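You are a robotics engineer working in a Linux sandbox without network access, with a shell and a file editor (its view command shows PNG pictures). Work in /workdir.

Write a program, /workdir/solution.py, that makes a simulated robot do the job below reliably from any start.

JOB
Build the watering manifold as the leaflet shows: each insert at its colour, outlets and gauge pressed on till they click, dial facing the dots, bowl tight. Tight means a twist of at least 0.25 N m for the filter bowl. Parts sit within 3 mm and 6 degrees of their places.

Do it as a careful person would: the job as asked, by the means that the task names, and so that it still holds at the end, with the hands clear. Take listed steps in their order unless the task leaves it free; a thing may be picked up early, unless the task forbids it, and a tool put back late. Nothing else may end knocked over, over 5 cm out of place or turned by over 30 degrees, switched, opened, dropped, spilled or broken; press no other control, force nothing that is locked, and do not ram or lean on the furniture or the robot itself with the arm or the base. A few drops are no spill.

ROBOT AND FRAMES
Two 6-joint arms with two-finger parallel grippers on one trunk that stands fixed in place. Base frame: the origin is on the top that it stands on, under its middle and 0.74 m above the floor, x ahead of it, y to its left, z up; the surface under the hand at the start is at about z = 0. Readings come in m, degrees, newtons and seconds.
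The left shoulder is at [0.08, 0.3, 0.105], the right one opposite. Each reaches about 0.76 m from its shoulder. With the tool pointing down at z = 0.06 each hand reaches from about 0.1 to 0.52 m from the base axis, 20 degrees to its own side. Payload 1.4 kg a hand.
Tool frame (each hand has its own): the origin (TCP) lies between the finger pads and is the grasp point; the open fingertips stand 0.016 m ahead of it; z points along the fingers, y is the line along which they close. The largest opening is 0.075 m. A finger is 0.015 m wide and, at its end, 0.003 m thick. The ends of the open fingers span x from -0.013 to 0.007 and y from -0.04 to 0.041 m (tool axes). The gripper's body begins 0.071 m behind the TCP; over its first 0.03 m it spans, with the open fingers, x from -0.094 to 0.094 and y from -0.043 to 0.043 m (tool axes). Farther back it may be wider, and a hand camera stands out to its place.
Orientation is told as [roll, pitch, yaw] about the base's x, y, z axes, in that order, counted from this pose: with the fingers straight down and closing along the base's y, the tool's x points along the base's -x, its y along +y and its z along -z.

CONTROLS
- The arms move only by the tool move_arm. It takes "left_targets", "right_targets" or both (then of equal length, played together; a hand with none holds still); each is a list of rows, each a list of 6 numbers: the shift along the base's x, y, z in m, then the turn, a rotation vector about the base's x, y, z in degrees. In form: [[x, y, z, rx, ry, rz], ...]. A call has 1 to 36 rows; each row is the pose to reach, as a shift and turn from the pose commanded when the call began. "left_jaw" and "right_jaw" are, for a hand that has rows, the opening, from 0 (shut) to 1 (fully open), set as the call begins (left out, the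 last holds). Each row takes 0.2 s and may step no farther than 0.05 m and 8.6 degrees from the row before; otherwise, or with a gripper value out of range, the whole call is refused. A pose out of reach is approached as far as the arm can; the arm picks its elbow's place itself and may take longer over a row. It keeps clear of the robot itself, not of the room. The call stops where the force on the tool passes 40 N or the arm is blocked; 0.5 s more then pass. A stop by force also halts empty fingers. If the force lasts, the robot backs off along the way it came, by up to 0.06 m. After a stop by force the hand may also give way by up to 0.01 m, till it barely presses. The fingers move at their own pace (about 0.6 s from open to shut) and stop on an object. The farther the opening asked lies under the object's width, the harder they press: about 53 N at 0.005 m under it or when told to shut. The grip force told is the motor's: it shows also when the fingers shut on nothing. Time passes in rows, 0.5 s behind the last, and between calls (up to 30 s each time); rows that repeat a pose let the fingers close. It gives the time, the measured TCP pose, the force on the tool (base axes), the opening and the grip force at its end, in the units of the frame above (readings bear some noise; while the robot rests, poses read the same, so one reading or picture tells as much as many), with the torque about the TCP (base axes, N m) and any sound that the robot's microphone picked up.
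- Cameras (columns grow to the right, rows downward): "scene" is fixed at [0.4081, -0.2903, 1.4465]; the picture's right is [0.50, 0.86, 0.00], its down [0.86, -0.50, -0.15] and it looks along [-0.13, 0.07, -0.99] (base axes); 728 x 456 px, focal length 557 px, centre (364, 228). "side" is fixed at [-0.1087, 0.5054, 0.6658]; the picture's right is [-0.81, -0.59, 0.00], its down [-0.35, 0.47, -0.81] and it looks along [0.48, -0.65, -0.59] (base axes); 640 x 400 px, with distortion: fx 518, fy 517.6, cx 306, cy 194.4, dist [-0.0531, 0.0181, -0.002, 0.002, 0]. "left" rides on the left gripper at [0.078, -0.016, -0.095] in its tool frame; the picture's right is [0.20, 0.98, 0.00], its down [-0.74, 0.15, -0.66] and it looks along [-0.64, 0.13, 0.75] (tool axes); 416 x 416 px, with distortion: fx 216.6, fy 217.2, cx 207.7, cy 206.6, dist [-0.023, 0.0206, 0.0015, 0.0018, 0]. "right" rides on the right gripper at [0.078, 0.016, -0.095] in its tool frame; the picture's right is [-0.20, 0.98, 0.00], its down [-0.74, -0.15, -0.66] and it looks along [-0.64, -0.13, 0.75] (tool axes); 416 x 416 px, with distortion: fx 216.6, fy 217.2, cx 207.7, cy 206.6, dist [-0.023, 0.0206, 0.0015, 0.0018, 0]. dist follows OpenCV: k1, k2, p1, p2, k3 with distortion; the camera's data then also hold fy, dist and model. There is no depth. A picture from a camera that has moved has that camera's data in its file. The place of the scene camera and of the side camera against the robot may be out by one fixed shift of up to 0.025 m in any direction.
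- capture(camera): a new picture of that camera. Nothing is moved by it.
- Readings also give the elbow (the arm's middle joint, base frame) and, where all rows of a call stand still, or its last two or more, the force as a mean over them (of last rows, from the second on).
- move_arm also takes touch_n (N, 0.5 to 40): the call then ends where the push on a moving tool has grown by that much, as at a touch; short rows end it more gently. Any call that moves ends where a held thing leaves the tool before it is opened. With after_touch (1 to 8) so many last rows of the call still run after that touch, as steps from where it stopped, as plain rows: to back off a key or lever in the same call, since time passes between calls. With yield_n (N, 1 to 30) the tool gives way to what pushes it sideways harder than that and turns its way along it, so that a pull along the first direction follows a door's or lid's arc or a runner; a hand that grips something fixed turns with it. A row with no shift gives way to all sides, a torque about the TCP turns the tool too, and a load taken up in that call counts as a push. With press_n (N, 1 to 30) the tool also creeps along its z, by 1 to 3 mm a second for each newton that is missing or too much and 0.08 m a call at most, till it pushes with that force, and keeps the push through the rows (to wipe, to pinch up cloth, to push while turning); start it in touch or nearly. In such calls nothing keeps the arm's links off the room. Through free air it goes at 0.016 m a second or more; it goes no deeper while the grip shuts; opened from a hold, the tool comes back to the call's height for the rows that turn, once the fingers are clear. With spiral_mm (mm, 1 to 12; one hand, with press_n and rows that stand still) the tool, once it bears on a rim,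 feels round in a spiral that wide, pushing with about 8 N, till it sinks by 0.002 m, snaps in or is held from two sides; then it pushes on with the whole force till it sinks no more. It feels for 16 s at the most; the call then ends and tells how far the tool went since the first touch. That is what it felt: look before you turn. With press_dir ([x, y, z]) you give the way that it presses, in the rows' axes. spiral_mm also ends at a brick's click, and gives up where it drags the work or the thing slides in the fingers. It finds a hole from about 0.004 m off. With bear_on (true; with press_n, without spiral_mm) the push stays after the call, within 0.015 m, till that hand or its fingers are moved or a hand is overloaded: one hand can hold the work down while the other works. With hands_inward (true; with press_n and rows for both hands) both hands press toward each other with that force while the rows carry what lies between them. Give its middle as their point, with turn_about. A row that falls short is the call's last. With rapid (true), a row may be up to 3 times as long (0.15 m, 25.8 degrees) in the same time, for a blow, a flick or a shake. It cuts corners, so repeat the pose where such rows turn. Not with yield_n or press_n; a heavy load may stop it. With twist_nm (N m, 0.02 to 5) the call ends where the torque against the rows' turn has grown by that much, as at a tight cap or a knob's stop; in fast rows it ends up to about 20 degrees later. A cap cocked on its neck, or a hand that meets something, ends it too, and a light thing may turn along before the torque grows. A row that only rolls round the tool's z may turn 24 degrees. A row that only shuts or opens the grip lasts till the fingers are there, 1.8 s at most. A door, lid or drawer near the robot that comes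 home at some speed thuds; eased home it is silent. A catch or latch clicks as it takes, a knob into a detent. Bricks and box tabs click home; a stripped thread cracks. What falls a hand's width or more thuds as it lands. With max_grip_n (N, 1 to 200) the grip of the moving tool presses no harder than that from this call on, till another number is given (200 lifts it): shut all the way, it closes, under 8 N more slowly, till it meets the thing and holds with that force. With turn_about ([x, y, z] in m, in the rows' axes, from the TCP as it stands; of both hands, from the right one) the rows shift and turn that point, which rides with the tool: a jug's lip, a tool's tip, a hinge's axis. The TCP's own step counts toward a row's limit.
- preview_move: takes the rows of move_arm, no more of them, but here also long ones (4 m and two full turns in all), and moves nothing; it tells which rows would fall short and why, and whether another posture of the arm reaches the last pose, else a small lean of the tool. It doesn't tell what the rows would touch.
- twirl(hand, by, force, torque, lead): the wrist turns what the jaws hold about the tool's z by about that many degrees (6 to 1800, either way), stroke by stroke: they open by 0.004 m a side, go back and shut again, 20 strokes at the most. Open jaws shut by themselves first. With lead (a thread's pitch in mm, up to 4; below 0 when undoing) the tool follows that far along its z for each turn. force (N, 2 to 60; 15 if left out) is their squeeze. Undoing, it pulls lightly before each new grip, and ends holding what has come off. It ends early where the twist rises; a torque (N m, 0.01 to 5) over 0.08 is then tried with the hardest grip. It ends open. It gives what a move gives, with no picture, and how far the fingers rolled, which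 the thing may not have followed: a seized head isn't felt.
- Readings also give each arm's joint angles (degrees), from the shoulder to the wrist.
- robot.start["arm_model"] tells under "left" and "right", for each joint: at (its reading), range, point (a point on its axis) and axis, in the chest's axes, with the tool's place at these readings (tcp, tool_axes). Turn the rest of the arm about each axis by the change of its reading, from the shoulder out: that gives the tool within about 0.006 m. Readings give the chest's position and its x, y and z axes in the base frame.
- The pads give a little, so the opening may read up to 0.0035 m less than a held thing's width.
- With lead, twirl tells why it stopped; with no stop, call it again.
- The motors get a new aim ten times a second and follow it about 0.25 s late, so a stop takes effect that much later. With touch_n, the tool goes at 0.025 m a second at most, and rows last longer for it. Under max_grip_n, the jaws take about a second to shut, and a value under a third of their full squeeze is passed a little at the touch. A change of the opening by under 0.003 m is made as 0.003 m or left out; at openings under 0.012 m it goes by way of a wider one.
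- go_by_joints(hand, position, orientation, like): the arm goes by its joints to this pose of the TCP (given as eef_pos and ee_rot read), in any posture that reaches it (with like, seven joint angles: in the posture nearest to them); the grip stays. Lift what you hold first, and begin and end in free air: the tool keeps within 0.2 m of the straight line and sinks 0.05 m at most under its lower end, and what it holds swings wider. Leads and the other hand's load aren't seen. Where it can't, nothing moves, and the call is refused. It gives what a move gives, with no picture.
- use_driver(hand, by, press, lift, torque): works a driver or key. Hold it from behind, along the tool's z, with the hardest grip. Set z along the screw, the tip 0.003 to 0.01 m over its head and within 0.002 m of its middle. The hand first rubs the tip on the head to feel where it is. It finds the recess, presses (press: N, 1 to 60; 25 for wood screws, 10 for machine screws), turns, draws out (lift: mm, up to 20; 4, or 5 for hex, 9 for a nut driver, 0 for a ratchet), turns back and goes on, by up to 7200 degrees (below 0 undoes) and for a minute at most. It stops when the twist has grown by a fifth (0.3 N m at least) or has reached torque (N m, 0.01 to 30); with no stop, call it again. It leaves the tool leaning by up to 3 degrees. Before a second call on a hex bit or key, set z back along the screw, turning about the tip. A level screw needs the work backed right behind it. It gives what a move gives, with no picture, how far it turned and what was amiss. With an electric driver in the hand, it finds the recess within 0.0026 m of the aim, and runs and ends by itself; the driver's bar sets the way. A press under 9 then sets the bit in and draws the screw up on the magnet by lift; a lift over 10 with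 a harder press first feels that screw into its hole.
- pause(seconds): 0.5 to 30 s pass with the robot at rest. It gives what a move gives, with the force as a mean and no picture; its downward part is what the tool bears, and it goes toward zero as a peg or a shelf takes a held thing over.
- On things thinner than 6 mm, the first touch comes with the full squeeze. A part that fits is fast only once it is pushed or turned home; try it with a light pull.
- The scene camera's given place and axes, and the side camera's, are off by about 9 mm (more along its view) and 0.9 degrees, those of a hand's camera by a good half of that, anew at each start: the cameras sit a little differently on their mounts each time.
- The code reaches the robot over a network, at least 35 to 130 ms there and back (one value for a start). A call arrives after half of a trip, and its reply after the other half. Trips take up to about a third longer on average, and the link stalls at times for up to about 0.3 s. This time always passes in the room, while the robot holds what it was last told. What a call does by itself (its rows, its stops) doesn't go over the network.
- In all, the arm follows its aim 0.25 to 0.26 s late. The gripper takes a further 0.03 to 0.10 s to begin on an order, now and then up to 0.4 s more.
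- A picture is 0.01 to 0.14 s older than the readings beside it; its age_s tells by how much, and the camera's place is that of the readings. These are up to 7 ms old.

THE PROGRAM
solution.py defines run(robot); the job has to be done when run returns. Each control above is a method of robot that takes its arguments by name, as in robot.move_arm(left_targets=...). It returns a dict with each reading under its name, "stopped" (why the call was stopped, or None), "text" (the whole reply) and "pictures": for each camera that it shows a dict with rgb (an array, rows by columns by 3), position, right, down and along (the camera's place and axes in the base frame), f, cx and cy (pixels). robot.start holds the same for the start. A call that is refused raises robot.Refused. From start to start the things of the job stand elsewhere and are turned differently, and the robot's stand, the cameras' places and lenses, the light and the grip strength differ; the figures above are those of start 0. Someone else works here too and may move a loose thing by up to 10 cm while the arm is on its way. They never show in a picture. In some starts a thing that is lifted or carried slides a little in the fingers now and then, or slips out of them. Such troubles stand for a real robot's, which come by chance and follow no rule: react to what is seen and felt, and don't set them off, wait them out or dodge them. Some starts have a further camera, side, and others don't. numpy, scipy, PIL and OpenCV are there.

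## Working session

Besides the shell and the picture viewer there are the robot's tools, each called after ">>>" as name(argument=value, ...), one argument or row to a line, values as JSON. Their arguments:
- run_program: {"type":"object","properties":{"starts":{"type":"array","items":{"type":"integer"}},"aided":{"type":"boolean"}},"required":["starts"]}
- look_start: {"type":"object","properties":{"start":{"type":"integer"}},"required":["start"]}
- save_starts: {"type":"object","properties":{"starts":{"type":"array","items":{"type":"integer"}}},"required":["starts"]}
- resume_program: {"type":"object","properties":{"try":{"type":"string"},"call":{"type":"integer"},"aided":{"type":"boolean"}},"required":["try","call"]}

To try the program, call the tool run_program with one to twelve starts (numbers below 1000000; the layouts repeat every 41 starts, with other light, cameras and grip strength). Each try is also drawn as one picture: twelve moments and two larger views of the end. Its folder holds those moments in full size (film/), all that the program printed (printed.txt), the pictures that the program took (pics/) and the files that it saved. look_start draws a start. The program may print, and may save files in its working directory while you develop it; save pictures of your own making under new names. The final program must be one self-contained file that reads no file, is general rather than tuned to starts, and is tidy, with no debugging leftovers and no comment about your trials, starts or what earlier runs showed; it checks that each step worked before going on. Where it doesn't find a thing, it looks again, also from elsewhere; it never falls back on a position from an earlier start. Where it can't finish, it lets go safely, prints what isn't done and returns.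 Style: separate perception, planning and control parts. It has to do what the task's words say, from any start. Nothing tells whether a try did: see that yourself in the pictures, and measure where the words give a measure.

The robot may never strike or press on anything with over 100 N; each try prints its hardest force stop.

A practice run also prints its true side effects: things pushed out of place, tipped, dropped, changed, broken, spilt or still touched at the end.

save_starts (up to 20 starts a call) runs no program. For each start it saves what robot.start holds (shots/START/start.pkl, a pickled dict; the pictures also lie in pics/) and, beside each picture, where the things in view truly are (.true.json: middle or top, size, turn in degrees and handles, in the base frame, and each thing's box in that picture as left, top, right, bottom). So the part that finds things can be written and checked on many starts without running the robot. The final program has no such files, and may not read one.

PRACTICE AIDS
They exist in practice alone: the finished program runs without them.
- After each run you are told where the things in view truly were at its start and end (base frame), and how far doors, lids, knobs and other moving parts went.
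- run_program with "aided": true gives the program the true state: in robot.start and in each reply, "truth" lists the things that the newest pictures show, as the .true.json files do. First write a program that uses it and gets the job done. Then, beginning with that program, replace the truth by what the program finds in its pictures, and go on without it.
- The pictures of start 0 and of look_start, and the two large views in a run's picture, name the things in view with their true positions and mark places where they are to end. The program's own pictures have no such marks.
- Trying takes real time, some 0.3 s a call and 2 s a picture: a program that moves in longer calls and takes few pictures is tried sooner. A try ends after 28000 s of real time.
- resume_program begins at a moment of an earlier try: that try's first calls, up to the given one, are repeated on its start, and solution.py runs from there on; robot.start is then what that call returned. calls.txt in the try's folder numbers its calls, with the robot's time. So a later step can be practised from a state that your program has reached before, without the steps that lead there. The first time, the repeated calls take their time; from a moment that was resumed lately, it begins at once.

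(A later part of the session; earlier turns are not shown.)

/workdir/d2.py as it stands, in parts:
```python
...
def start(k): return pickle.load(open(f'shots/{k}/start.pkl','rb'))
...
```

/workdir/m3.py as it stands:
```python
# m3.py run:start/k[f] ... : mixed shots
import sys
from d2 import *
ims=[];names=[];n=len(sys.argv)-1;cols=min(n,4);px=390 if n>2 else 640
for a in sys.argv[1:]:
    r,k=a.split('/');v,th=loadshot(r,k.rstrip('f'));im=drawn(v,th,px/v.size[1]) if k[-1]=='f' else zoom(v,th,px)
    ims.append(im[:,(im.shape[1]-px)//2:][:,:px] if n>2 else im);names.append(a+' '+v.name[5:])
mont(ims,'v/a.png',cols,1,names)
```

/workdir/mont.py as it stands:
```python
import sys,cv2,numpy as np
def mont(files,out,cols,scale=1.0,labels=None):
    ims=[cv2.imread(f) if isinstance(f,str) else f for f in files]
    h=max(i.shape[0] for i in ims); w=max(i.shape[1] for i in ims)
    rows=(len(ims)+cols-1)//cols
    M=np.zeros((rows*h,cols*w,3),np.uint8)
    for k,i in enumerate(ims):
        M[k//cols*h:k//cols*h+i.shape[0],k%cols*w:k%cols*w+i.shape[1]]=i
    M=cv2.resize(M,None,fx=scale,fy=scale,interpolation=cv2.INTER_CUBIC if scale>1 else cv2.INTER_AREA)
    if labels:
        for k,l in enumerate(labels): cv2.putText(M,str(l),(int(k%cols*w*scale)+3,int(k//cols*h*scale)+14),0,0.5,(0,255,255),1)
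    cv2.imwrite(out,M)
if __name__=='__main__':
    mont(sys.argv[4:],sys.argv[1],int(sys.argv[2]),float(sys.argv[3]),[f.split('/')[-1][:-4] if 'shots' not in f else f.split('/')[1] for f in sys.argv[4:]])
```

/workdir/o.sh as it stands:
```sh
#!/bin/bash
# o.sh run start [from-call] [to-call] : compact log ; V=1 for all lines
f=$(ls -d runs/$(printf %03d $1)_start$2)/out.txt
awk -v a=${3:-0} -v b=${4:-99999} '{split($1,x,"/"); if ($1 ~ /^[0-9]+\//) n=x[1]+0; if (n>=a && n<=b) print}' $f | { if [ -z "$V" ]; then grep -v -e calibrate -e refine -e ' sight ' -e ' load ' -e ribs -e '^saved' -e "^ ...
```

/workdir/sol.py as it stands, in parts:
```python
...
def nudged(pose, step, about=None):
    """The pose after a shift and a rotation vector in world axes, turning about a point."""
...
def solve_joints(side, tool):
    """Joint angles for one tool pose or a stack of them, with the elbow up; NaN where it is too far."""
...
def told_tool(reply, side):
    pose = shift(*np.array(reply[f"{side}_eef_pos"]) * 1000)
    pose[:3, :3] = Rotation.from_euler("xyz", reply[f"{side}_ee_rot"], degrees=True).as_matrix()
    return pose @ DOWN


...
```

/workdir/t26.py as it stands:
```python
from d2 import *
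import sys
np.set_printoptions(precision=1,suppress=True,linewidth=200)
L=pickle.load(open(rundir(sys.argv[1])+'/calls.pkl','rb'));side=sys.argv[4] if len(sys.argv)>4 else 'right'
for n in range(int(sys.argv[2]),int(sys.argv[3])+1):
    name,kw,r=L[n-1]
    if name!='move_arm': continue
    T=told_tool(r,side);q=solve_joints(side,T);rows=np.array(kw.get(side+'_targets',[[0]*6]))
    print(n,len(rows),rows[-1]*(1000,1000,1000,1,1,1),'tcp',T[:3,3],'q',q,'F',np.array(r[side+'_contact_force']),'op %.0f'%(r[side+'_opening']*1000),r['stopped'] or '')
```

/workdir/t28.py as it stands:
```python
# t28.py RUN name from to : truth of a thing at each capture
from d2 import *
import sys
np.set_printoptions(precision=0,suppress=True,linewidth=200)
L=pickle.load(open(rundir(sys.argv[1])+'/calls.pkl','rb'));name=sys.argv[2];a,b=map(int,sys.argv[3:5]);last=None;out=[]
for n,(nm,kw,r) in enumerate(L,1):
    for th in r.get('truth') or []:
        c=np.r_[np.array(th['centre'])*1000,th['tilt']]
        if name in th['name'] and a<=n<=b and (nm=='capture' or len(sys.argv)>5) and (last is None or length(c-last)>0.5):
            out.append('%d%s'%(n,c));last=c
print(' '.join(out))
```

View /workdir/v/a.png

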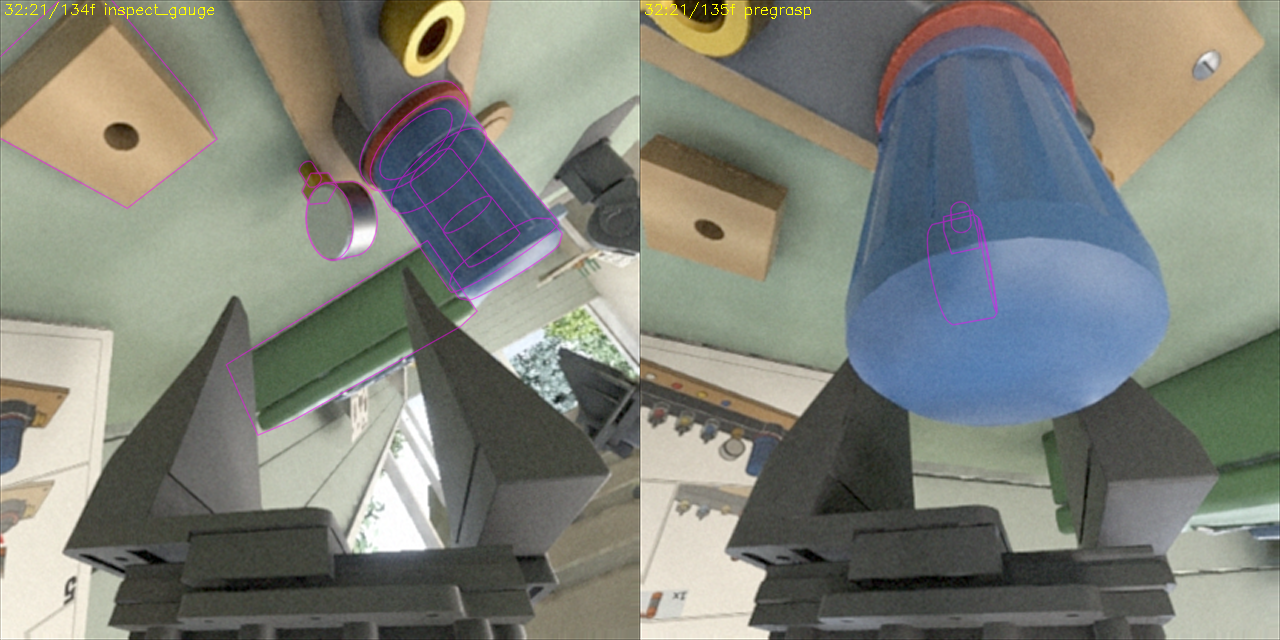

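```bash
cd /workdir && ./o.sh 32 9 955 1160 | grep -v -e dial -e " turn [0-9-]" | cut -c1-170; ./py t28.py 32:9 gauge 980 1209
```

```text
977/1336s verify filter bowl [-0.1 0.2 -0.1 0.5 0 -0.4] 145 0.873 ((screen [292 -155 77.] 0 166) (ring [291 -155 45.] 0 -118) (bowl [292 -155 87.] 0 -73))
977/1336s agreement (2.7358565 1.0131881)
977/1336s ===== gauge
983/1346s fetch [355.5 -208.5 32.9] 0.0583 2.64 ((r 0 0)) [-1 0 55.] 33
988/1357s pregrasp [0 -1.9 -0.4 0.4 -0.4 3.2] 45.8 0.728
988/1357s agreement (1.2487084 0.94851935)
996/1364s reached [0 0.] [0.5 4.8 0.2 -1.6 -0.5 -4.6] [0 0.2 0.1]
997/1365s gripped 19.2
1000/1367s deliver 7.65 ((r -22 0) (r 0 0))
1020/1385s feel 1.5 [-1.1 -2.5 9.6] [-1.4 0.4 6.7]
1022/1389s feel 2.5 [-1.1 -2.5 9.6] [-4.1 -0.4 7.1]
1024/1392s feel 3.5 [-0.6 -2.9 9.2] [-1.9 0.6 9.1]
1026/1396s lowered [-1 -3.6 8.1] [-4.6 -1 10.9]
1029/1398s fastened [-1.5 -3.2 9.1]
gauge: it doesn't go in
1029/1398s SETBACK it doesn't go in 
1030/1399s deliver 7.67 ((r -22 0) (r 0 0))
1049/1415s feel 1.5 [0 0.4 16.2] [-5.1 -1.8 14.4]
1051/1418s feel 2.5 [0.2 2.4 16.7] [-4.2 0.1 13.9]
1053/1422s feel 3.5 [-0.8 2.3 16.7] [-6.1 -0.3 16.2]
1055/1425s lowered [-1.7 8.9 3.5] [-3.5 -0.4 14.]
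1058/1427s fastened [-3 8.1 4.3]
1060/1430s fetch [293.9 -222.6 78.3] 0 2.77 ((r 0 0)) [-1 0 55.] 33
1064/1434s pregrasp [1.2 7.1 3.3 0.2 0 0.7] 28.7 0.373
1064/1434s agreement (0.3210954 1.0304935)
1072/1441s reached [0 0.] [1.1 -0.1 -2.8 0 0 -0.] [-1 -0.5 -1.3]
1073/1442s gripped 0
gauge: the fingers didn't get hold of it
1074/1443s SETBACK the fingers didn't get hold of it 
gauge: it isn't where it was seen
1082/1455s SETBACK it isn't where it was seen 
1088/1464s verify gauge [1.6 2.6 11.7 0.5 -5.1 106.6] 16 0.145 ()
1088/1464s agreement (-2.602115 1.043281)
1091/1469s verify gauge [0.2 1.8 11.2 3.1 -1.6 70.6] 13.9 0.191 ()
1091/1469s agreement (-1.8478339 1.0351129)
gauge: it isn't where it was seen
1104/1500s SETBACK it isn't where it was seen 
gauge: the hand can't get at it
1117/1532s SETBACK the hand can't get at it 
1122/1552s fetch [352.4 -235 12.2] 84.1 17.8 ((r -70 90) (r -58 0) (r -24 0)) [43.3 0 27.9] 57
1126/1562s pregrasp [-2.8 -5.5 8.9 0.4 0.5 -2.3] 102 0.61
1126/1562s agreement (1.993441 0.91018325)
1130/1566s reached [0 0.] [0.3 0.7 0.9 0.1 -0.1 0.] [1.6 1.9 1.]
1131/1568s gripped 43.2
1134/1570s deliver 16.6 ((r -70 90) (r -58 0) (r -24 0))
1142/1586s set down [-0.8 0 -3.7 0 0.2 0.] [-0.4 0.2 1.5]
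1144/1589s fetch [110 -520 9.8] 90 12.4 ((r -58 0) (r -24 0)) [39.2 0 36.3] 57
1149/1596s pregrasp [0.5 -0.3 -0.9 0.1 -0.6 1.8] 107 0.733
1149/1596s agreement (1.8606873 0.91741014)
1153/1600s reached [0 0.] [0.6 0.3 -0.2 0.2 -0.1 0.1] [0.2 0.6 1.6]
1154/1602s gripped 42.5
1157/1604s deliver 12.2 ((r -65 0) (r -24 0))
980[ 353. -207.   34.    0.] 1000[ 366. -210.   54.   30.] 1003[ 299. -218.   96.   10.] 1006[ 295. -218.   95.    8.] 1013[ 296. -220.   90.    9.] 1029[ 295. -221.   83.    7.] 1033[ 301. -224.   93.    2.] 1036[ 298. -224.   93.    2.] 1043[ 296. -223.   92.    2.] 1058[ 308. -220.   79.    3.] 1064[ 348. -237.   24.   77.] 1134[ 349. -237.   44.   77.] 1137[ 108. -520.   36.   82.] 1149[ 109. -518.   10.   90.] 1157[ 108. -520.   32.   90.] 1161[ 291. -227.   95.    7.] 1164[ 291. -227.   97.    4.] 1167[ 290. -225.   94.    3.] 1179[ 292. -221.   80.    2.] 1186[ 292. -220.   80.    0.] 1196[ 293. -221.   80.    3.] 1204[ 292. -220.   79.    0.]
```

```bash
cd /workdir && V=1 ./o.sh 32 9 983 1060 | grep -e load -e sight -e aligned | cut -c1-150; ls runs/032_start9/p*.jpg | sed 's/.*\/p//; s/.jpg//' | awk -F_ '$1>=128 && $1<=150' | tr '\n' ' '
```

```text
1000/1367s load [-4.6 1.3 -3.3 1.3 20.4 2.8] 65 0.67 19.2
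1003/1372s load [0.1 0 -0.3 0.6 1.8 0.4] 52 0.536 19.2
1003/1372s sight (200 0.873 [0.5 -0.6 -0.7 0.1 -0.2 -0.1])
1006/1374s load [0.1 0 -0.1 0.7 0.8 0.5] 61 0.642 19.2
1006/1374s sight (200 0.885 [0.1 -0.2 -0.1 -0.1 0 -0.])
1013/1379s load [0 0 -0.1 0.9 0.6 0.6] 56 0.577 19.2
1013/1379s sight (193 0.865 [-0.1 0 0.1 0.1 -0.1 -0.1])
1017/1382s aligned [0.6 1.3 -0.2 -0.2 -0.4 -3.3]
1029/1398s load [-0.6 0.1 -0.5 0.5 0.3 -0.] 52 0.542 19.2
1029/1398s sight (196 0.887 [-0.1 0 -0.1 0 0.1 -0.1])
1033/1402s load [-1.5 0 -1.2 0.2 0.2 0.1] 56 0.609 19.2
1033/1402s sight (203 0.89 [0.9 -1.1 -0.7 0.1 -0.2 -0.2])
1036/1404s load [-1.2 0 -1.2 0.7 0.8 0.2] 58 0.617 19.2
1036/1404s sight (198 0.872 [-0.7 0.7 0.1 0 -0.2 0.])
1043/1409s load [-1.1 0 -1.1 0.5 0.6 0.3] 53 0.576 19.2
1043/1409s sight (193 0.865 [-0.1 0.5 -0.3 0.2 0.2 0.])
1047/1413s aligned [0.4 -1.2 0.9 -0.3 -0.5 -0.]
1058/1427s load [-0.6 0.2 -1.6 0.5 0.6 0.4] 47 0.5 19.2
1058/1427s sight (191 0.841 [0.5 -1.2 -0.5 -0.1 0 -0.2])
128_load 129_load 130_pregrasp 131_load 132_load 133_pregrasp 134_load 135_load 136_load 137_load 138_load 139_verify 140_inspect_gauge 141_inspect_gauge 142_pregrasp 143_load 144_load 145_load 146_load 147_load 148_load 149_load 150_load 
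```

```bash
cd /workdir && ./py m3.py 32:9/141 32:9/142 32:9/143 32:9/144 32:9/146 32:9/147 32:9/150 32:9/151; ./py t26.py 32:9 986 998
```

```text
989 2 [-0.7 -3.7 -9.7  0.8 -0.1  3.1] tcp [ 354.5 -197.6   67.7] q [ 13.2  14.7 100.8  64.2   1.4  55.6] F [0.  0.6 1.1] op 33 
990 1 [-1.2 -0.4  5.2 -1.1 -0.7 -2.2] tcp [ 354.2 -198.7   67.6] q [ 13.1  14.6 101.   64.5   1.8  57.4] F [0.9 1.  0.1] op 33 
991 1 [ 0.8 -0.4  0.7 -0.  -0.  -1. ] tcp [ 353.8 -198.9   67.6] q [ 13.1  14.6 100.9  64.8   2.   58.3] F [ 1.6  0.2 -0.2] op 33 
992 1 [ 0.2 -0.6  0.4  0.1  0.  -0.4] tcp [ 353.6 -199.6   67.5] q [ 12.9  14.7 100.9  64.9   1.8  58.5] F [-0.3  0.8 -0.7] op 33 
993 3 [ -0.4  -0.9 -21.3   1.8   1.1   3.6] tcp [ 353.6 -202.7   53.1] q [ 11.9  15.4 103.5  61.2   0.5  54.5] F [0.8 0.  0.6] op 33 
994 1 [ 1.9 -0.1  2.9 -0.6 -0.5 -1.8] tcp [ 354.1 -202.    53.1] q [ 12.1  15.4 103.5  61.2   0.7  55.8] F [-1.1  0.4  1.2] op 33 
995 1 [-0.8 -0.7 -0.3  0.   0.2 -0.6] tcp [ 354.3 -202.4   53.1] q [ 11.9  15.4 103.5  61.4   0.7  56.2] F [0.  0.1 0.9] op 33 
996 1 [ 0.  -0.6  0.3  0.2 -0.  -0.2] tcp [ 354.5 -202.9   53.2] q [ 11.8  15.4 103.5  61.4   0.7  56.5] F [0.  0.2 0.1] op 33 
997 1 [0. 0. 0. 0. 0. 0.] tcp [ 354.8 -202.8   53.3] q [ 11.8  15.3 103.5  61.3   0.7  56.5] F [0.8 0.  0.6] op 19 
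998 4 [ 3.8  5.8 31.  -0.5 -1.5 -1.7] tcp [ 357.  -199.2   76.1] q [12.6 14.8 98.8 66.7  1.4 59.2] F [ 0.1 -0.4 -1.6] op 19 
```

View /workdir/v/a.png

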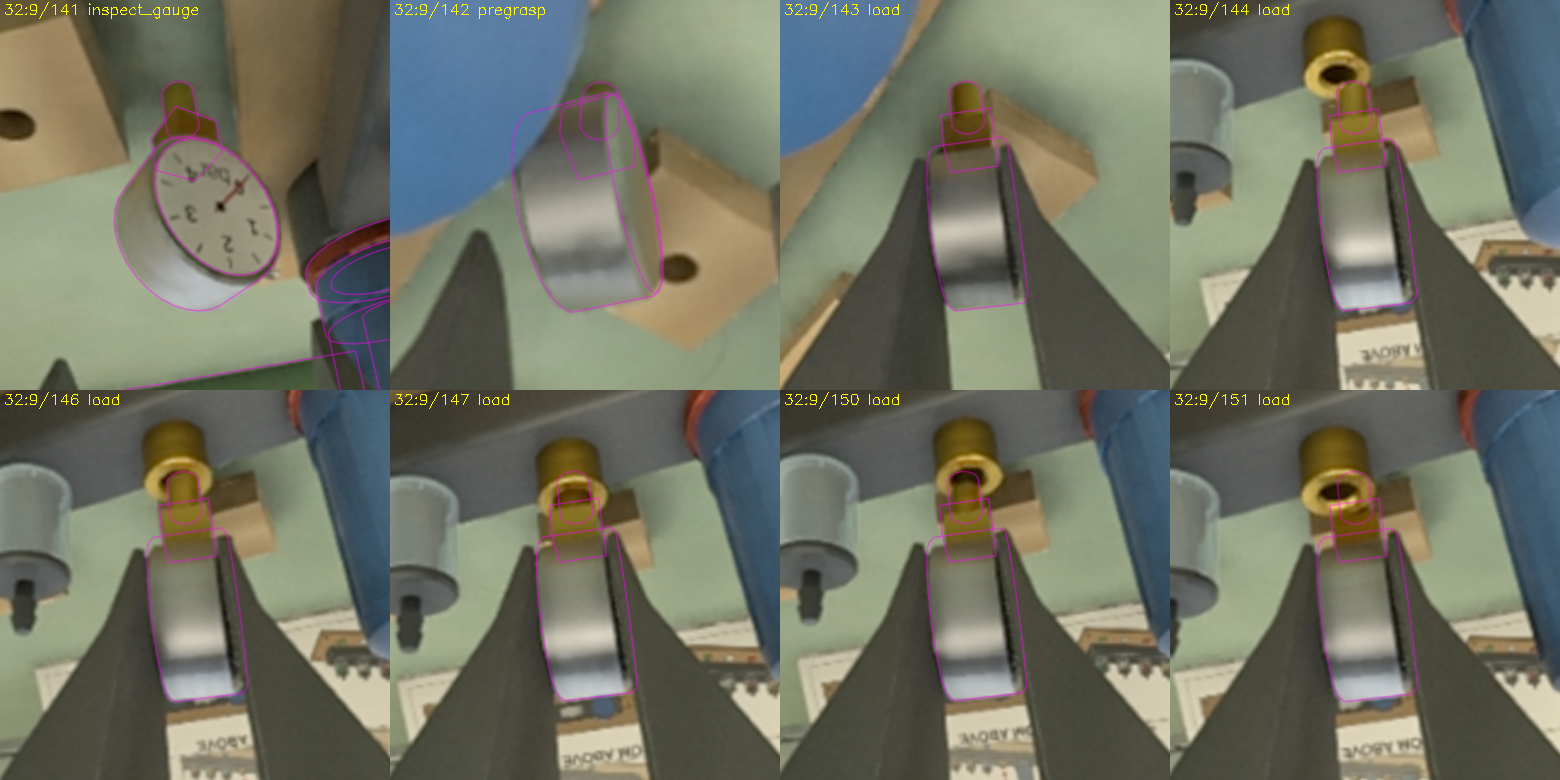

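```bash
cd /workdir && ./py t26.py 32:9 962 990 | cut -c1-170; python3 - <<'E'
import pickle
L=pickle.load(open('/workdir/runs/032_start9/calls.pkl','rb'))
for n in range(966,976):
    print(n,L[n-1][0],{k:v for k,v in L[n-1][1].items() if 'targets' not in k},L[n-1][2].get('right_ft_torque'),[k for k in L[n-1][2] if not k.startswith(('left_','right_','chest','truth'))])
print(L[971][2]['text'][:1500])
E
grep -a " reached " runs/032_*/out.txt | tr -d '[]' | awk '{if ($10>2||$10<-2||$5>2.5||$5<-2.5||$6>2.5||$6<-2.5) print}' | cut -c1-140
```

```text
962 1 [ 0.   0.6 -0.3  0.2  0.1 -1.8] tcp [ 293.3 -164.6  103. ] q [ 38.8   3.9 105.7  71.7   0.  -67.8] F [-2.1 -3.6  0.3] op 48 
963 1 [-1.   1.1 -0.7  0.2  0.1 -1.5] tcp [ 293.  -164.9  103.1] q [ 38.8   4.  105.6  71.6   0.2 -65.7] F [-1.9 -2.7  1.1] op 48 
964 1 [ 0.4  0.5 -0.1  0.2  0.  -1.8] tcp [ 292.6 -165.6  103. ] q [ 38.6   4.2 105.4  71.7   0.2 -64.2] F [-1.4 -1.8 -0.7] op 48 
965 1 [-0.6  1.9 -0.2  0.2  0.  -1.5] tcp [ 292.1 -165.7  103.1] q [ 38.7   4.4 105.2  71.8   0.4 -62.2] F [-1.9 -3.9 -0.1] op 48 
966 1 [ 0.4  0.1 -0.3  0.2  0.  -1.8] tcp [ 291.8 -166.3  102.9] q [ 38.4   4.8 104.9  71.9   0.4 -60.2] F [-1.3 -2.8 -0.2] op 48 
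967 1 [0. 0. 0. 0. 0. 0.] tcp [ 292.  -166.7  102.9] q [ 38.3   4.8 104.8  72.    0.4 -60.2] F [-1.  -2.8  0. ] op 48 
968 1 [-2.   2.  -0.   0.3 -0.  -1. ] tcp [ 291.5 -165.5  102.9] q [ 38.6   4.9 104.8  71.9   0.4 -59.8] F [ 0.7 -2.8 -1. ] op 48 
969 1 [ 1.6  0.8 -0.3  0.3 -0.  -1.9] tcp [ 291.5 -165.7  102.8] q [ 38.3   5.  104.6  71.8   0.3 -58.4] F [-0.1 -2.2  0.1] op 48 
970 1 [ 0.5  0.2 -0.2  0.2 -0.  -1.9] tcp [ 291.6 -165.7  102.8] q [ 38.2   5.2 104.4  71.8   0.3 -57.2] F [-1.7 -3.2 -0.5] op 48 
971 1 [ 0.2  0.8 -0.2  0.2  0.  -1.8] tcp [ 291.5 -165.5  102.8] q [ 38.2   5.4 104.2  71.9   0.2 -56.3] F [-0.4 -2.4 -0.8] op 48 
972 1 [ 0.2  0.8 -0.2  0.2 -0.  -1.8] tcp [ 291.4 -165.3  102.8] q [ 38.1   5.5 104.1  71.8   0.3 -55.4] F [ 0.8 -1.5  3.5] op 48 
973 1 [-1.6 -4.3  1.2 -1.2 -0.1  2.4] tcp [ 291.3 -165.3  102.9] q [ 38.2   5.5 104.1  71.9   0.3 -55.4] F [-0.2 -0.9  1.3] op 48 
974 1 [0. 0. 0. 0. 0. 0.] tcp [ 291.8 -159.2  101.5] q [ 38.2   5.4 104.1  70.6  -1.  -53.5] F [-0.5  0.  -0.4] op 64 
975 4 [ 1.1  7.2 26.   1.9 -0.5 -1.7] tcp [ 294.5 -150.9  122.2] q [ 38.2   5.3  99.2  73.7  -2.3 -51.4] F [-0.3  1.1 -0.5] op 64 
978 15 [ 83.4 -37.7 -38.7  -6.3   3.8 -46.9] tcp [ 379.5 -185.4   94.5] q [ 22.7  26.9  78.7  77.1   0.9 -19.8] F [-1.5 -0.9  0.9] op 64 
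981 14 [-16.  -31.2   4.   40.1 -15.2  42.1] tcp [ 361.6 -218.1   94.8] q [  2.7   8.9 103.7  67.6 -37.9 -84.5] F [-0.8  0.8 -0.3] op 64 
984 1 [0. 0. 0. 0. 0. 0.] tcp [ 361.6 -218.3   94.7] q [  2.6   8.9 103.8  67.6 -38.  -84.6] F [0.4 0.6 1.2] op 53 
985 24 [  -7.    20.4  -17.9  -23.1   41.3 -127.2] tcp [ 355.3 -195.4   79.1] q [13.4 14.3 98.8 66.9  1.5 58.8] F [0.4 0.2 0.8] op 53 
989 2 [-0.7 -3.7 -9.7  0.8 -0.1  3.1] tcp [ 354.5 -197.6   67.7] q [ 13.2  14.7 100.8  64.2   1.4  55.6] F [0.  0.6 1.1] op 33 
990 1 [-1.2 -0.4  5.2 -1.1 -0.7 -2.2] tcp [ 354.2 -198.7   67.6] q [ 13.1  14.6 101.   64.5   1.8  57.4] F [0.9 1.  0.1] op 33 
966 move_arm {} [0.06, 0.0, 0.24] ['stopped', 'text', 't', "right joints allow a turn about the tool's z of"]
967 move_arm {'right_jaw': 0.0, 'max_grip_n': 40} [-0.07, -0.14, 0.23] ['stopped', 'text', 't', "right joints allow a turn about the tool's z of"]
968 move_arm {} [-0.21, 0.25, 0.41] ['stopped', 'text', 't', "right joints allow a turn about the tool's z of"]
969 move_arm {} [-0.19, 0.19, 0.36] ['stopped', 'text', 't', "right joints allow a turn about the tool's z of"]
970 move_arm {} [-0.22, 0.31, 0.4] ['stopped', 'text', 't', "right joints allow a turn about the tool's z of"]
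971 move_arm {} [-0.12, 0.28, 0.55] ['stopped', 'text', 't', "right joints allow a turn about the tool's z of"]
972 move_arm {} [-0.11, 0.18, 0.73] ['stopped', 'text', 't', "right joints allow a turn about the tool's z of"]
973 move_arm {} [-0.14, 0.2, 0.37] ['stopped', 'text', 't', "right joints allow a turn about the tool's z of"]
974 move_arm {'right_jaw': 0.8533333333333334, 'max_grip_n': 200} [-0.04, 0.02, 0.03] ['stopped', 'text', 't', "right joints allow a turn about the tool's z of"]
975 move_arm {} [-0.02, -0.02, -0.02] ['stopped', 'text', 't', "right joints allow a turn about the tool's z of"]
t: 1331.8
left_eef_pos: [0.2106, 0.3548, 0.2312]
left_ee_rot: [0.0, -29.9, 19.9]
left_contact_force: [0.9, -0.4, -0.4]
left_ft_torque: [0.0, 0.0, -0.03]
left_opening: 0.075
left_grasp_force: 0.0
left_joint angles: [-20.0, -35.0, 0.0, 105.0, 80.0, 89.9, -0.1]
left_elbow: [-0.063, 0.2547, 0.3211]
right_eef_pos: [0.2914, -0.1653, 0.1028]
right_ee_rot: [1.0, 1.0, 93.5]
right_contact_force: [0.8, -1.5, 3.5]
right_ft_torque: [-0.11, 0.18, 0.73]
right_opening: 0.0476
right_grasp_force: 31.3
right_joint angles: [38.1, 5.5, 0.0, 104.1, 71.9, 90.2, -55.4]
right_elbow: [0.0952, -0.2717, 0.368]
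right joints allow a turn about the tool's z of: [180.0, -60.0]
chest position: [0.0, 0.0001, 0.105]
chest axes: [[1.0, 0.0, 0.0], [0.0, 1.0, 0.0], [0.0, 0.0, 1.0]]
runs/032_start21/out.txt:99/175s reached 0. 0. -4.1 -0.3 10.8  0.   0.6 -0.1 -3.9 -2.5 13.8
runs/032_start21/out.txt:107/182s reached -0.4  2.  -4.2  0.8 10.4  0.2  0.3  0.2 -6.4 -2.6 14.5
runs/032_start21/out.txt:115/188s reached -0.7  3.4 -3.9 -1.2 10.6 -0.1  0.1 -0.1 -7.3 -4.  15.4
runs/032_start35/out.txt:841/1181s reached 0. 0. 10.9  6.3 17.5  0.7 -0.2 -1.4 -2.3 -2.3  3.7
runs/032_start9/out.txt:996/1364s reached 0. 0.  0.5  4.8  0.2 -1.6 -0.5 -4.6 0.  0.2 0.1
```

```bash
cd /workdir && cat > t31.py <<'E'
# true commanded pose by integrating rows vs readings at rest
from d2 import *
import sys
np.set_printoptions(precision=2,suppress=True,linewidth=200)
for d in sorted(glob.glob('runs/032_start*')):
    L=pickle.load(open(d+'/calls.pkl','rb'));S=pickle.load(open('shots/%s/start.pkl'%d.split('start')[1],'rb'));T=told_tool(S,'right');E=[];stop=None
    for n,(name,kw,r) in enumerate(L,1):
        if name=='move_arm' and 'right_targets' in kw:
            T=nudged(T,np.array(kw['right_targets'][-1])*(1000,1000,1000,1,1,1))
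            if r['stopped'] or any('out of reach' in k for k in r): T=told_tool(r,'right');stop=n
        if name=='capture' and kw['camera']=='right' and L[n-2][0]=='pause':
            E.append(np.r_[n,solve_joints('right',told_tool(L[n-2][2],'right'))-solve_joints('right',T)])
    E=np.array(E);h=len(E)//4
    print(d[5:],stop,'first',np.median(E[:h,1:],0),'last',np.median(E[-h:,1:],0),'p90',np.percentile(np.abs(E[:,1:]-np.median(E[:,1:],0)),90,0))
E
./py t31.py
```

```text
032_start10 None first [-0.06 -0.16 -0.2   0.19 -0.17 -0.12] last [-0.1   0.09 -0.25  0.41 -0.04 -0.05] p90 [0.28 1.   0.91 0.79 0.58 0.47]
032_start15 507 first [-0.04  0.19 -0.    0.07  0.05 -0.1 ] last [-0.04  0.1   0.12  0.14  0.02  0.  ] p90 [0.3  0.97 1.09 0.87 0.53 0.4 ]
032_start21 None first [-0.08 -0.07 -0.24  0.25 -0.16 -0.11] last [-0.12 -0.49  0.12  0.04 -0.29 -0.18] p90 [0.31 1.02 1.11 0.72 0.68 0.41]
032_start27 None first [-0.05  0.05 -0.2   0.19 -0.11 -0.05] last [ 0.1  -0.2   0.31 -0.02  0.06  0.15] p90 [0.31 0.98 0.99 0.78 0.55 0.45]
032_start28 None first [ 0.05  0.06 -0.18  0.09 -0.15 -0.1 ] last [ 0.06  0.09 -0.18  0.19 -0.02 -0.04] p90 [0.26 0.93 1.02 0.79 0.49 0.43]
032_start29 None first [-0.01  0.03 -0.2   0.04  0.03  0.05] last [ 0.    0.35 -0.66  0.38  0.01  0.03] p90 [0.29 0.91 0.94 0.73 0.54 0.5 ]
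032_start33 None first [-0.04  0.2  -0.01  0.02 -0.04  0.02] last [-0.07  0.1  -0.13  0.27 -0.19  0.12] p90 [0.34 1.18 1.22 0.85 0.53 0.58]
032_start34 None first [-0.04 -0.08  0.01  0.05 -0.05  0.04] last [-0.09  0.11 -0.27  0.48 -0.09 -0.1 ] p90 [0.36 0.99 0.98 0.77 0.55 0.48]
032_start35 None first [-0.02  0.01 -0.15  0.02  0.01 -0.04] last [-0.08  0.11  0.26  0.05 -0.08 -0.04] p90 [0.32 0.99 1.25 0.94 0.46 0.43]
032_start38 None first [-0.01 -0.27 -0.14  0.12 -0.12 -0.13] last [-0.05  0.23 -0.18  0.16 -0.01 -0.1 ] p90 [0.33 0.96 0.91 0.65 0.59 0.44]
032_start6 None first [ 0.01  0.11 -0.12  0.21 -0.04  0.04] last [ 0.02  0.21 -0.49  0.7   0.09  0.07] p90 [0.31 1.   1.11 0.93 0.48 0.42]
032_start9 None first [-0.02 -0.17 -0.22  0.28 -0.02  0.04] last [ 0.09 -0.08 -0.43  0.46 -0.08 -0.03] p90 [0.42 1.06 1.02 0.92 0.6  0.52]
```

```bash
cd /workdir && ./o.sh 32 15 490 540 | cut -c1-150; ./py t28.py 32:15 outlet 505 520 | cut -c1-600; echo; ./o.sh 32 28 170 200 | cut -c1-150; echo; ./o.sh 32 6 478 505 | cut -c1-150;
```

```text
492/686s verify outlet at the white dot [-0.2 0.4 -2.3 -0.1 -1 -1.5] 104 0.839 ((insert [342 -425 58.] 1 108) (outlet [342 -425 69.] 0 -160))
492/686s agreement (1.8147986 0.9841516)
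492/686s ===== outlet at the green dot
495/695s fetch [590.6 -593.3 14.8] 89.9 9.81 ((r -132 90) (r 54 0)) [21.8 0 -6.2] 43
499/706s pregrasp [-0.8 -2.6 0.7 -0.2 0.5 -0.5] 107 1
499/706s agreement (2.4504406 1.0299907)
502/709s reached [0 0.] [0.5 0.3 1.8 -0.4 0.2 0.2] [-1.4 1.4 1.2]
503/711s gripped 28.1
506/713s deliver 8.64 ((r -132 90) (r 54 0))
 # 507 move_arm {'stopped': 'stopped in row 33 (right hand): the held thing left the tool; the commanded pose is now the measured one'}
outlet at the green dot: the right arm was stopped in row 33 (right hand): the held thing left the tool; the commanded pose is now the measured one
507/723s SETBACK the right arm was stopped in row 33 (right hand): the held thing left the tool; the commanded pose is now the measured one 
517/745s fetch [230.3 -582.9 14.8] 90 4.14 ((r 46 0)) [-22.6 0 30.8] 43
521/753s pregrasp [0.2 0.4 -0.3 0.2 -0.4 0.5] 109 0.932
521/753s agreement (1.8602238 1.0335562)
524/756s reached [0 0.] [-0.3 -0.3 -0.1 0 0 -0.] [1 4.4 0.]
525/757s gripped 28.6
529/760s deliver 3.6 ((r 47 0))
506[ 342. -325.   69.    0.] 506[ 342. -375.   69.    0.] 506[ 342. -275.   69.    0.] 506[ 583. -596.   34.   90.] 506[ 342. -425.   69.    0.] 511[ 342. -325.   69.    0.] 511[ 342. -375.   69.    0.] 511[ 342. -275.   69.    0.] 511[ 218. -583.   15.   90.] 511[ 342. -425.   69.    0.] 514[ 342. -325.   69.    0.] 514[ 342. -375.   69.    0.] 514[ 342. -275.   69.    0.] 514[ 218. -583.   15.   90.] 514[ 342. -425.   69.    0.] 517[ 342. -325.   69.    0.] 517[ 342. -375.   69.    0.] 517[ 342. -275.   69.    0.] 517[ 218. -583.   15.   90.] 517[ 342. -425.   69.    0.]

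178/274s dial -0.834 0.0044912463
178/274s dial -0.83 0.0045380546
181/281s cross [550.7 -263.4 14.] 0 False 0.804 0.804 0.148
181/281s cross [552.3 -266.1 14.] 180 False 0.878 0.875 0.333
181/281s cross [553.1 -268 13.7] 40 False 0.431 0.647 0.89
white insert: the hand can't get at it
181/281s SETBACK the hand can't get at it 
195/320s cross [551.8 -262.8 14.] 0 False 0.962 0.636 0.654
195/320s cross [555.4 -264.8 8.5] 90 False 0.643 0.232 9.58
195/320s cross [551 -262.3 13.7] 40 False 0.483 0.298 1.14
195/320s cross [555.6 -264.7 14.] 180 False 0.528 0.204 3.36
195/320s cross [551.9 -262.8 13.9] 0 False 0.963 0.648 0.665
195/320s fetch [551.9 -262.8 13.9] 0.0536 3.08 ((r -24 0)) [10.8 0 34.4] 30
199/328s pregrasp [0.6 0.1 -0.2 -0.1 -0.2 -0.2] 57 0.905
199/328s agreement (2.2400744 1.0345503)

483/669s verify outlet at the white dot [-0.1 0.1 -2 0 -0.3 -2.8] 102 0.864 ((insert [342 -325 58.] 2 88) (outlet [342 -325 69.] 0 -81))
483/669s agreement (1.1040936 1.006334)
483/669s ===== outlet at the green dot
outlet at the green dot: the hand can't get at it
486/682s SETBACK the hand can't get at it 
490/701s fetch [623.6 -482.1 14.8] 90 11.5 ((r 0 90) (r 40 0)) [-1 27 4.] 67
495/716s pregrasp [1.4 3.7 -0.3 0.5 0.2 2.4] 99 0.579
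495/716s agreement (2.291997 0.93047905)
499/720s reached [0 0.] [0.1 -0.3 0.5 0.3 0.4 0.2] [5.6 -4 3.3]
500/721s gripped 52
503/724s deliver 7.74 ((r 175 90) (r 40 0))
```

```bash
cd /workdir && ./o.sh 32 27 140 205 | cut -c1-150; echo; ./o.sh 32 21 85 135 | cut -c1-150; echo; ./o.sh 32 35 825 852 | cut -c1-150; echo;  ./o.sh 32 33 515 535 | cut -c1-150
```

```text
141/216s pregrasp [0.2 1 -0.3 0 -0.1 -0.2] 53 0.981
141/216s agreement (2.983174 1.0529232)
147/222s reached [0 0.] [0.5 -0.7 -0.7 -0.1 -0.1 -0.] [-2.8 2.2 -1.2]
148/223s gripped 15.8
151/226s deliver 2.45 ((r -11 0))
169/243s lowered [-1.3 -2.2 10.6] [0.1 -0.2 4.4]
172/246s push 16 [-1.5 -2.9 8.9] 0.979 [0 0.7 16.9]
173/248s push 22 [-1.8 -3.3 8.1] 1.18 [-0.5 -0.3 22.8]
174/249s push 28 [-1.9 -5.3 3.8] 1.97 [0.1 0.8 26.8]
175/250s push 34 [-1.9 -5.5 3.1] 2.07 [-0.9 0 34.2]
178/252s fastened [-1.4 -1.9 11.4]
red insert: it doesn't go in
178/252s SETBACK it doesn't go in 
179/253s deliver 2.49 ((r -12 0))
193/265s lowered [0 1 7.1] [0.3 0.3 5.8]
196/269s push 16 [0.1 -0.1 1.3] 0.872 [0.5 0.6 17.1]
197/270s push 22 [0.1 -0.3 -2.8] 1.17 [-1.1 1.1 21.6]
198/271s push 28 [-0.8 -2.8 -7.6] 2.16 [0.9 1.3 29.2]
201/274s fastened [0.2 0.5 -0.4]
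205/278s verify red insert [0.1 0 0.8 0 -0.3 2.] 50 1 ((insert [342 -375 58.] 2 24))
205/278s agreement (3.0 1.0525047)
205/278s ===== white insert

89/149s cross [403.5 -279.7 14.] 0 False 0.464 0.255 5.31
89/149s cross [404.4 -275.1 8.4] 90 False 0.862 0.883 1.17
89/149s cross [404.4 -279 13.6] 40 False 0.532 0.759 5.37
89/149s cross [404.4 -275 8.3] 90 False 0.862 0.881 1.12
89/149s fetch [404.4 -275 8.3] 90 15.5 ((r 90 90) (r 40 0)) [-23 0 12.5] 24
94/170s pregrasp [-1.6 -0.1 -0.4 0.2 0.1 -0.4] 59 1
94/170s agreement (2.936465 1.0332233)
99/175s reached [0 0.] [-4.1 -0.3 10.8 0 0.6 -0.1] [-3.9 -2.5 13.8]
107/182s reached [-0.4 2.] [-4.2 0.8 10.4 0.2 0.3 0.2] [-6.4 -2.6 14.5]
115/188s reached [-0.7 3.4] [-3.9 -1.2 10.6 -0.1 0.1 -0.1] [-7.3 -4 15.4]
yellow insert: the fingers are held up
115/188s SETBACK the fingers are held up 
123/214s dial -0.434 0.0072426964
123/214s dial -0.435 0.0073342733
123/214s cross [402.8 -274.6 8.4] 90 False 0.933 0.967 1.39
123/214s cross [398.3 -271.2 13.7] 40 False 0.435 0.528 5.88
123/214s cross [402.9 -274.6 8.3] 90 False 0.951 0.95 1.3
123/214s fetch [402.9 -274.6 8.3] 90 11 ((r 54 0)) [-18.4 0 26.6] 24
128/235s pregrasp [0.7 -1.9 0.2 0.4 0.1 -0.2] 54 0.915
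128/235s agreement (2.885839 1.0651573)
134/240s reached [0.6 -0.8] [0.4 0 1.5 0 -0.4 -0.2] [-2.7 -1.3 1.8]
135/241s gripped 15.5

825/1154s verify filter bowl [0.1 0.2 -0.4 0.6 0.2 -0.7] 148 0.892 ((screen [342 -55 77.] 0 -168) (ring [342 -55 45.] 0 -157) (bowl [342 -55 87.] 0 -5
825/1154s agreement (2.865714 1.0135657)
825/1154s ===== gauge
828/1164s dial -0.992 0.0009317858
828/1164s fetch [432.4 29.2 9.6] 90.1 17.1 ((r -70 90) (r -58 0) (r -24 0)) [41.3 0 25.4] 57
833/1174s pregrasp [1.4 -1.8 -0.2 -0.1 0.7 -0.9] 108 0.636
833/1174s agreement (2.3912897 0.9135575)
841/1181s reached [0 0.] [10.9 6.3 17.5 0.7 -0.2 -1.4] [-2.3 -2.3 3.7]
849/1188s reached [2 0.4] [1.4 -1 0.4 -1 -0.3 0.2] [-0.3 0.1 -0.5]
850/1189s gripped 42.6

517/774s verify outlet at the white dot [-0.1 0.2 -1.9 0.1 -0.8 -2.5] 111 0.933 ((insert [342 -325 58.] 1 -92) (outlet [342 -325 69.] 0 -81))
517/774s agreement (2.2009435 1.0076351)
517/774s ===== outlet at the green dot
520/783s fetch [533.5 -494.6 14.8] 89.9 8.26 ((r -110 90) (r 40 0)) [23.4 0 1.1] 43
525/796s pregrasp [0 0 0 0 0 0.] 0 0
525/796s agreement (-3.0 1.0310489)
outlet at the green dot: it isn't where it was seen
525/796s SETBACK it isn't where it was seen 
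530/804s dial -0.412 0.041511178
530/804s dial -0.413 0.042353544
530/804s fetch [631.7 -476.9 14.8] 90 10.2 ((r -132 90) (r 54 0)) [21.8 0 -6.2] 43
535/814s pregrasp [0.3 0.7 -0.6 0 0.3 0.5] 101 1
535/814s agreement (2.484082 1.029118)
```

```bash
cd /workdir && ./py t26.py 32:35 829 850 | cut -c1-170; ./py t28.py 32:35 gauge 825 856 x; ./py m3.py 32:35/$(ls runs/032_start35/p*pregrasp.jpg | tail -3 | head -1 | sed 's/.*p\([0-9]*\)_pregrasp.jpg/\1/')f
```

```text
829 1 [0. 0. 0. 0. 0. 0.] tcp [444.8 -17.1  60.3] q [ 24.3  50.2  53.6  78.  -20.7  88.2] F [-0.7 -1.6  0.5] op 75 
830 8 [  0.6  25.8 -19.8  -4.1  -2.8  -2.9] tcp [447.3  12.2  42.9] q [ 28.8  52.2  52.   74.6 -15.8  96. ] F [1.5 0.5 2. ] op 75 
834 1 [ 5.7 -5.3  0.8  1.3 -0.2 -1. ] tcp [449.2   8.9  36.8] q [ 28.3  52.2  53.5  73.4 -16.   96. ] F [1.9 2.2 1.5] op 57 
835 1 [-1.5 -0.6  1.9 -1.4  1.4  0.1] tcp [447.2   5.9  38.9] q [ 28.   52.8  51.9  75.7 -16.   96. ] F [-4.  -1.3 -0.9] op 57 
836 1 [-1.3  4.4 -0.7  0.1  0.1  1. ] tcp [447.    8.6  39.6] q [ 28.3  53.3  50.8  76.3 -16.   96. ] F [-4.9 -2.4 -1.4] op 57 
837 1 [-0.3  0.6  1.4  0.2  0.1  0.4] tcp [447.2   8.6  39.5] q [ 28.3  54.2  49.2  77.4 -16.1  95.1] F [-4.1 -2.3 -2.2] op 57 
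838 4 [  1.1  -1.3 -15.4   2.2  -2.   -0.5] tcp [450.8  11.1  34.7] q [ 27.8  50.5  57.9  68.7 -18.1  95.5] F [6.4 2.2 4.4] op 56 
839 1 [-4.8 -0.9 -8.8 -1.9  1.8  0.4] tcp [450.1  11.2  33.6] q [ 27.8  51.4  56.4  70.1 -18.1  95.5] F [-4.5 -2.8  2.4] op 56 
840 1 [-0.  -0.2 -1.  -0.4  0.2  0.6] tcp [450.1  11.3  33.3] q [ 27.8  52.1  55.2  71.  -18.   95.1] F [-3.6 -2.9  3.4] op 56 
841 1 [-0.2 -0.3 -1.2 -0.3  0.1  0.6] tcp [450.   11.4  33.4] q [ 27.8  52.2  55.   71.2 -18.   94.9] F [-2.3 -2.3  3.7] op 56 
842 1 [ 5.4 -0.6 20.4  1.4 -2.6 -0.5] tcp [450.4  11.1  34.5] q [ 27.8  51.7  55.7  70.5 -18.   94.6] F [4.7 2.2 2.7] op 56 
843 1 [-2.1 -1.9  0.6 -0.6  0.9  0. ] tcp [450.2  10.4  34.2] q [ 27.7  51.8  55.5  70.8 -18.   94.7] F [0.9 0.8 1.1] op 56 
844 1 [-1.4 -0.7  0.5 -0.2  0.1  0.3] tcp [447.2   7.8  34.3] q [ 27.8  51.7  55.4  71.9 -17.5  94.4] F [1.8 0.9 0.4] op 57 
845 1 [-1.5  0.8  0.7 -0.1  0.1  0.5] tcp [444.3   4.6  33.2] q [ 28.   51.8  55.1  73.2 -16.4  94.2] F [-1.3 -1.  -0.8] op 57 
846 3 [  1.1   1.7 -15.5   1.3  -0.8  -0. ] tcp [444.8   4.9  20.5] q [ 27.9  51.   59.6  68.3 -16.6  93.8] F [-0.1 -0.2  0.1] op 57 
847 1 [-3.7  1.1 -7.7 -0.8  1.2  0.4] tcp [443.7   6.   19.1] q [ 28.1  51.1  59.7  68.2 -16.5  93.6] F [1.9 1.  0.7] op 57 
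848 1 [-1.3 -0.2 -0.6  0.   0.3  0.1] tcp [442.2   5.1  16. ] q [ 28.1  51.6  59.5  68.7 -16.5  93.6] F [-1.3 -0.7  0.7] op 57 
849 1 [ 0.8  1.2  5.2  0.5 -0.5  0.2] tcp [441.2   6.   16.6] q [ 28.2  51.5  59.6  68.6 -16.5  93.3] F [-0.3  0.1 -0.5] op 57 
850 1 [0. 0. 0. 0. 0. 0.] tcp [440.9   6.2  16.3] q [ 28.3  51.5  59.6  68.6 -16.5  93.2] F [2.2 0.4 1. ] op 43 
825[435.  15.  10.  90.] 844[434.  15.  10.  90.] 850[437.  17.  10.  90.] 851[436.  15.  23.  90.] 852[436.  15.  25.  90.] 855[ 184. -491.   35.   84.]
```

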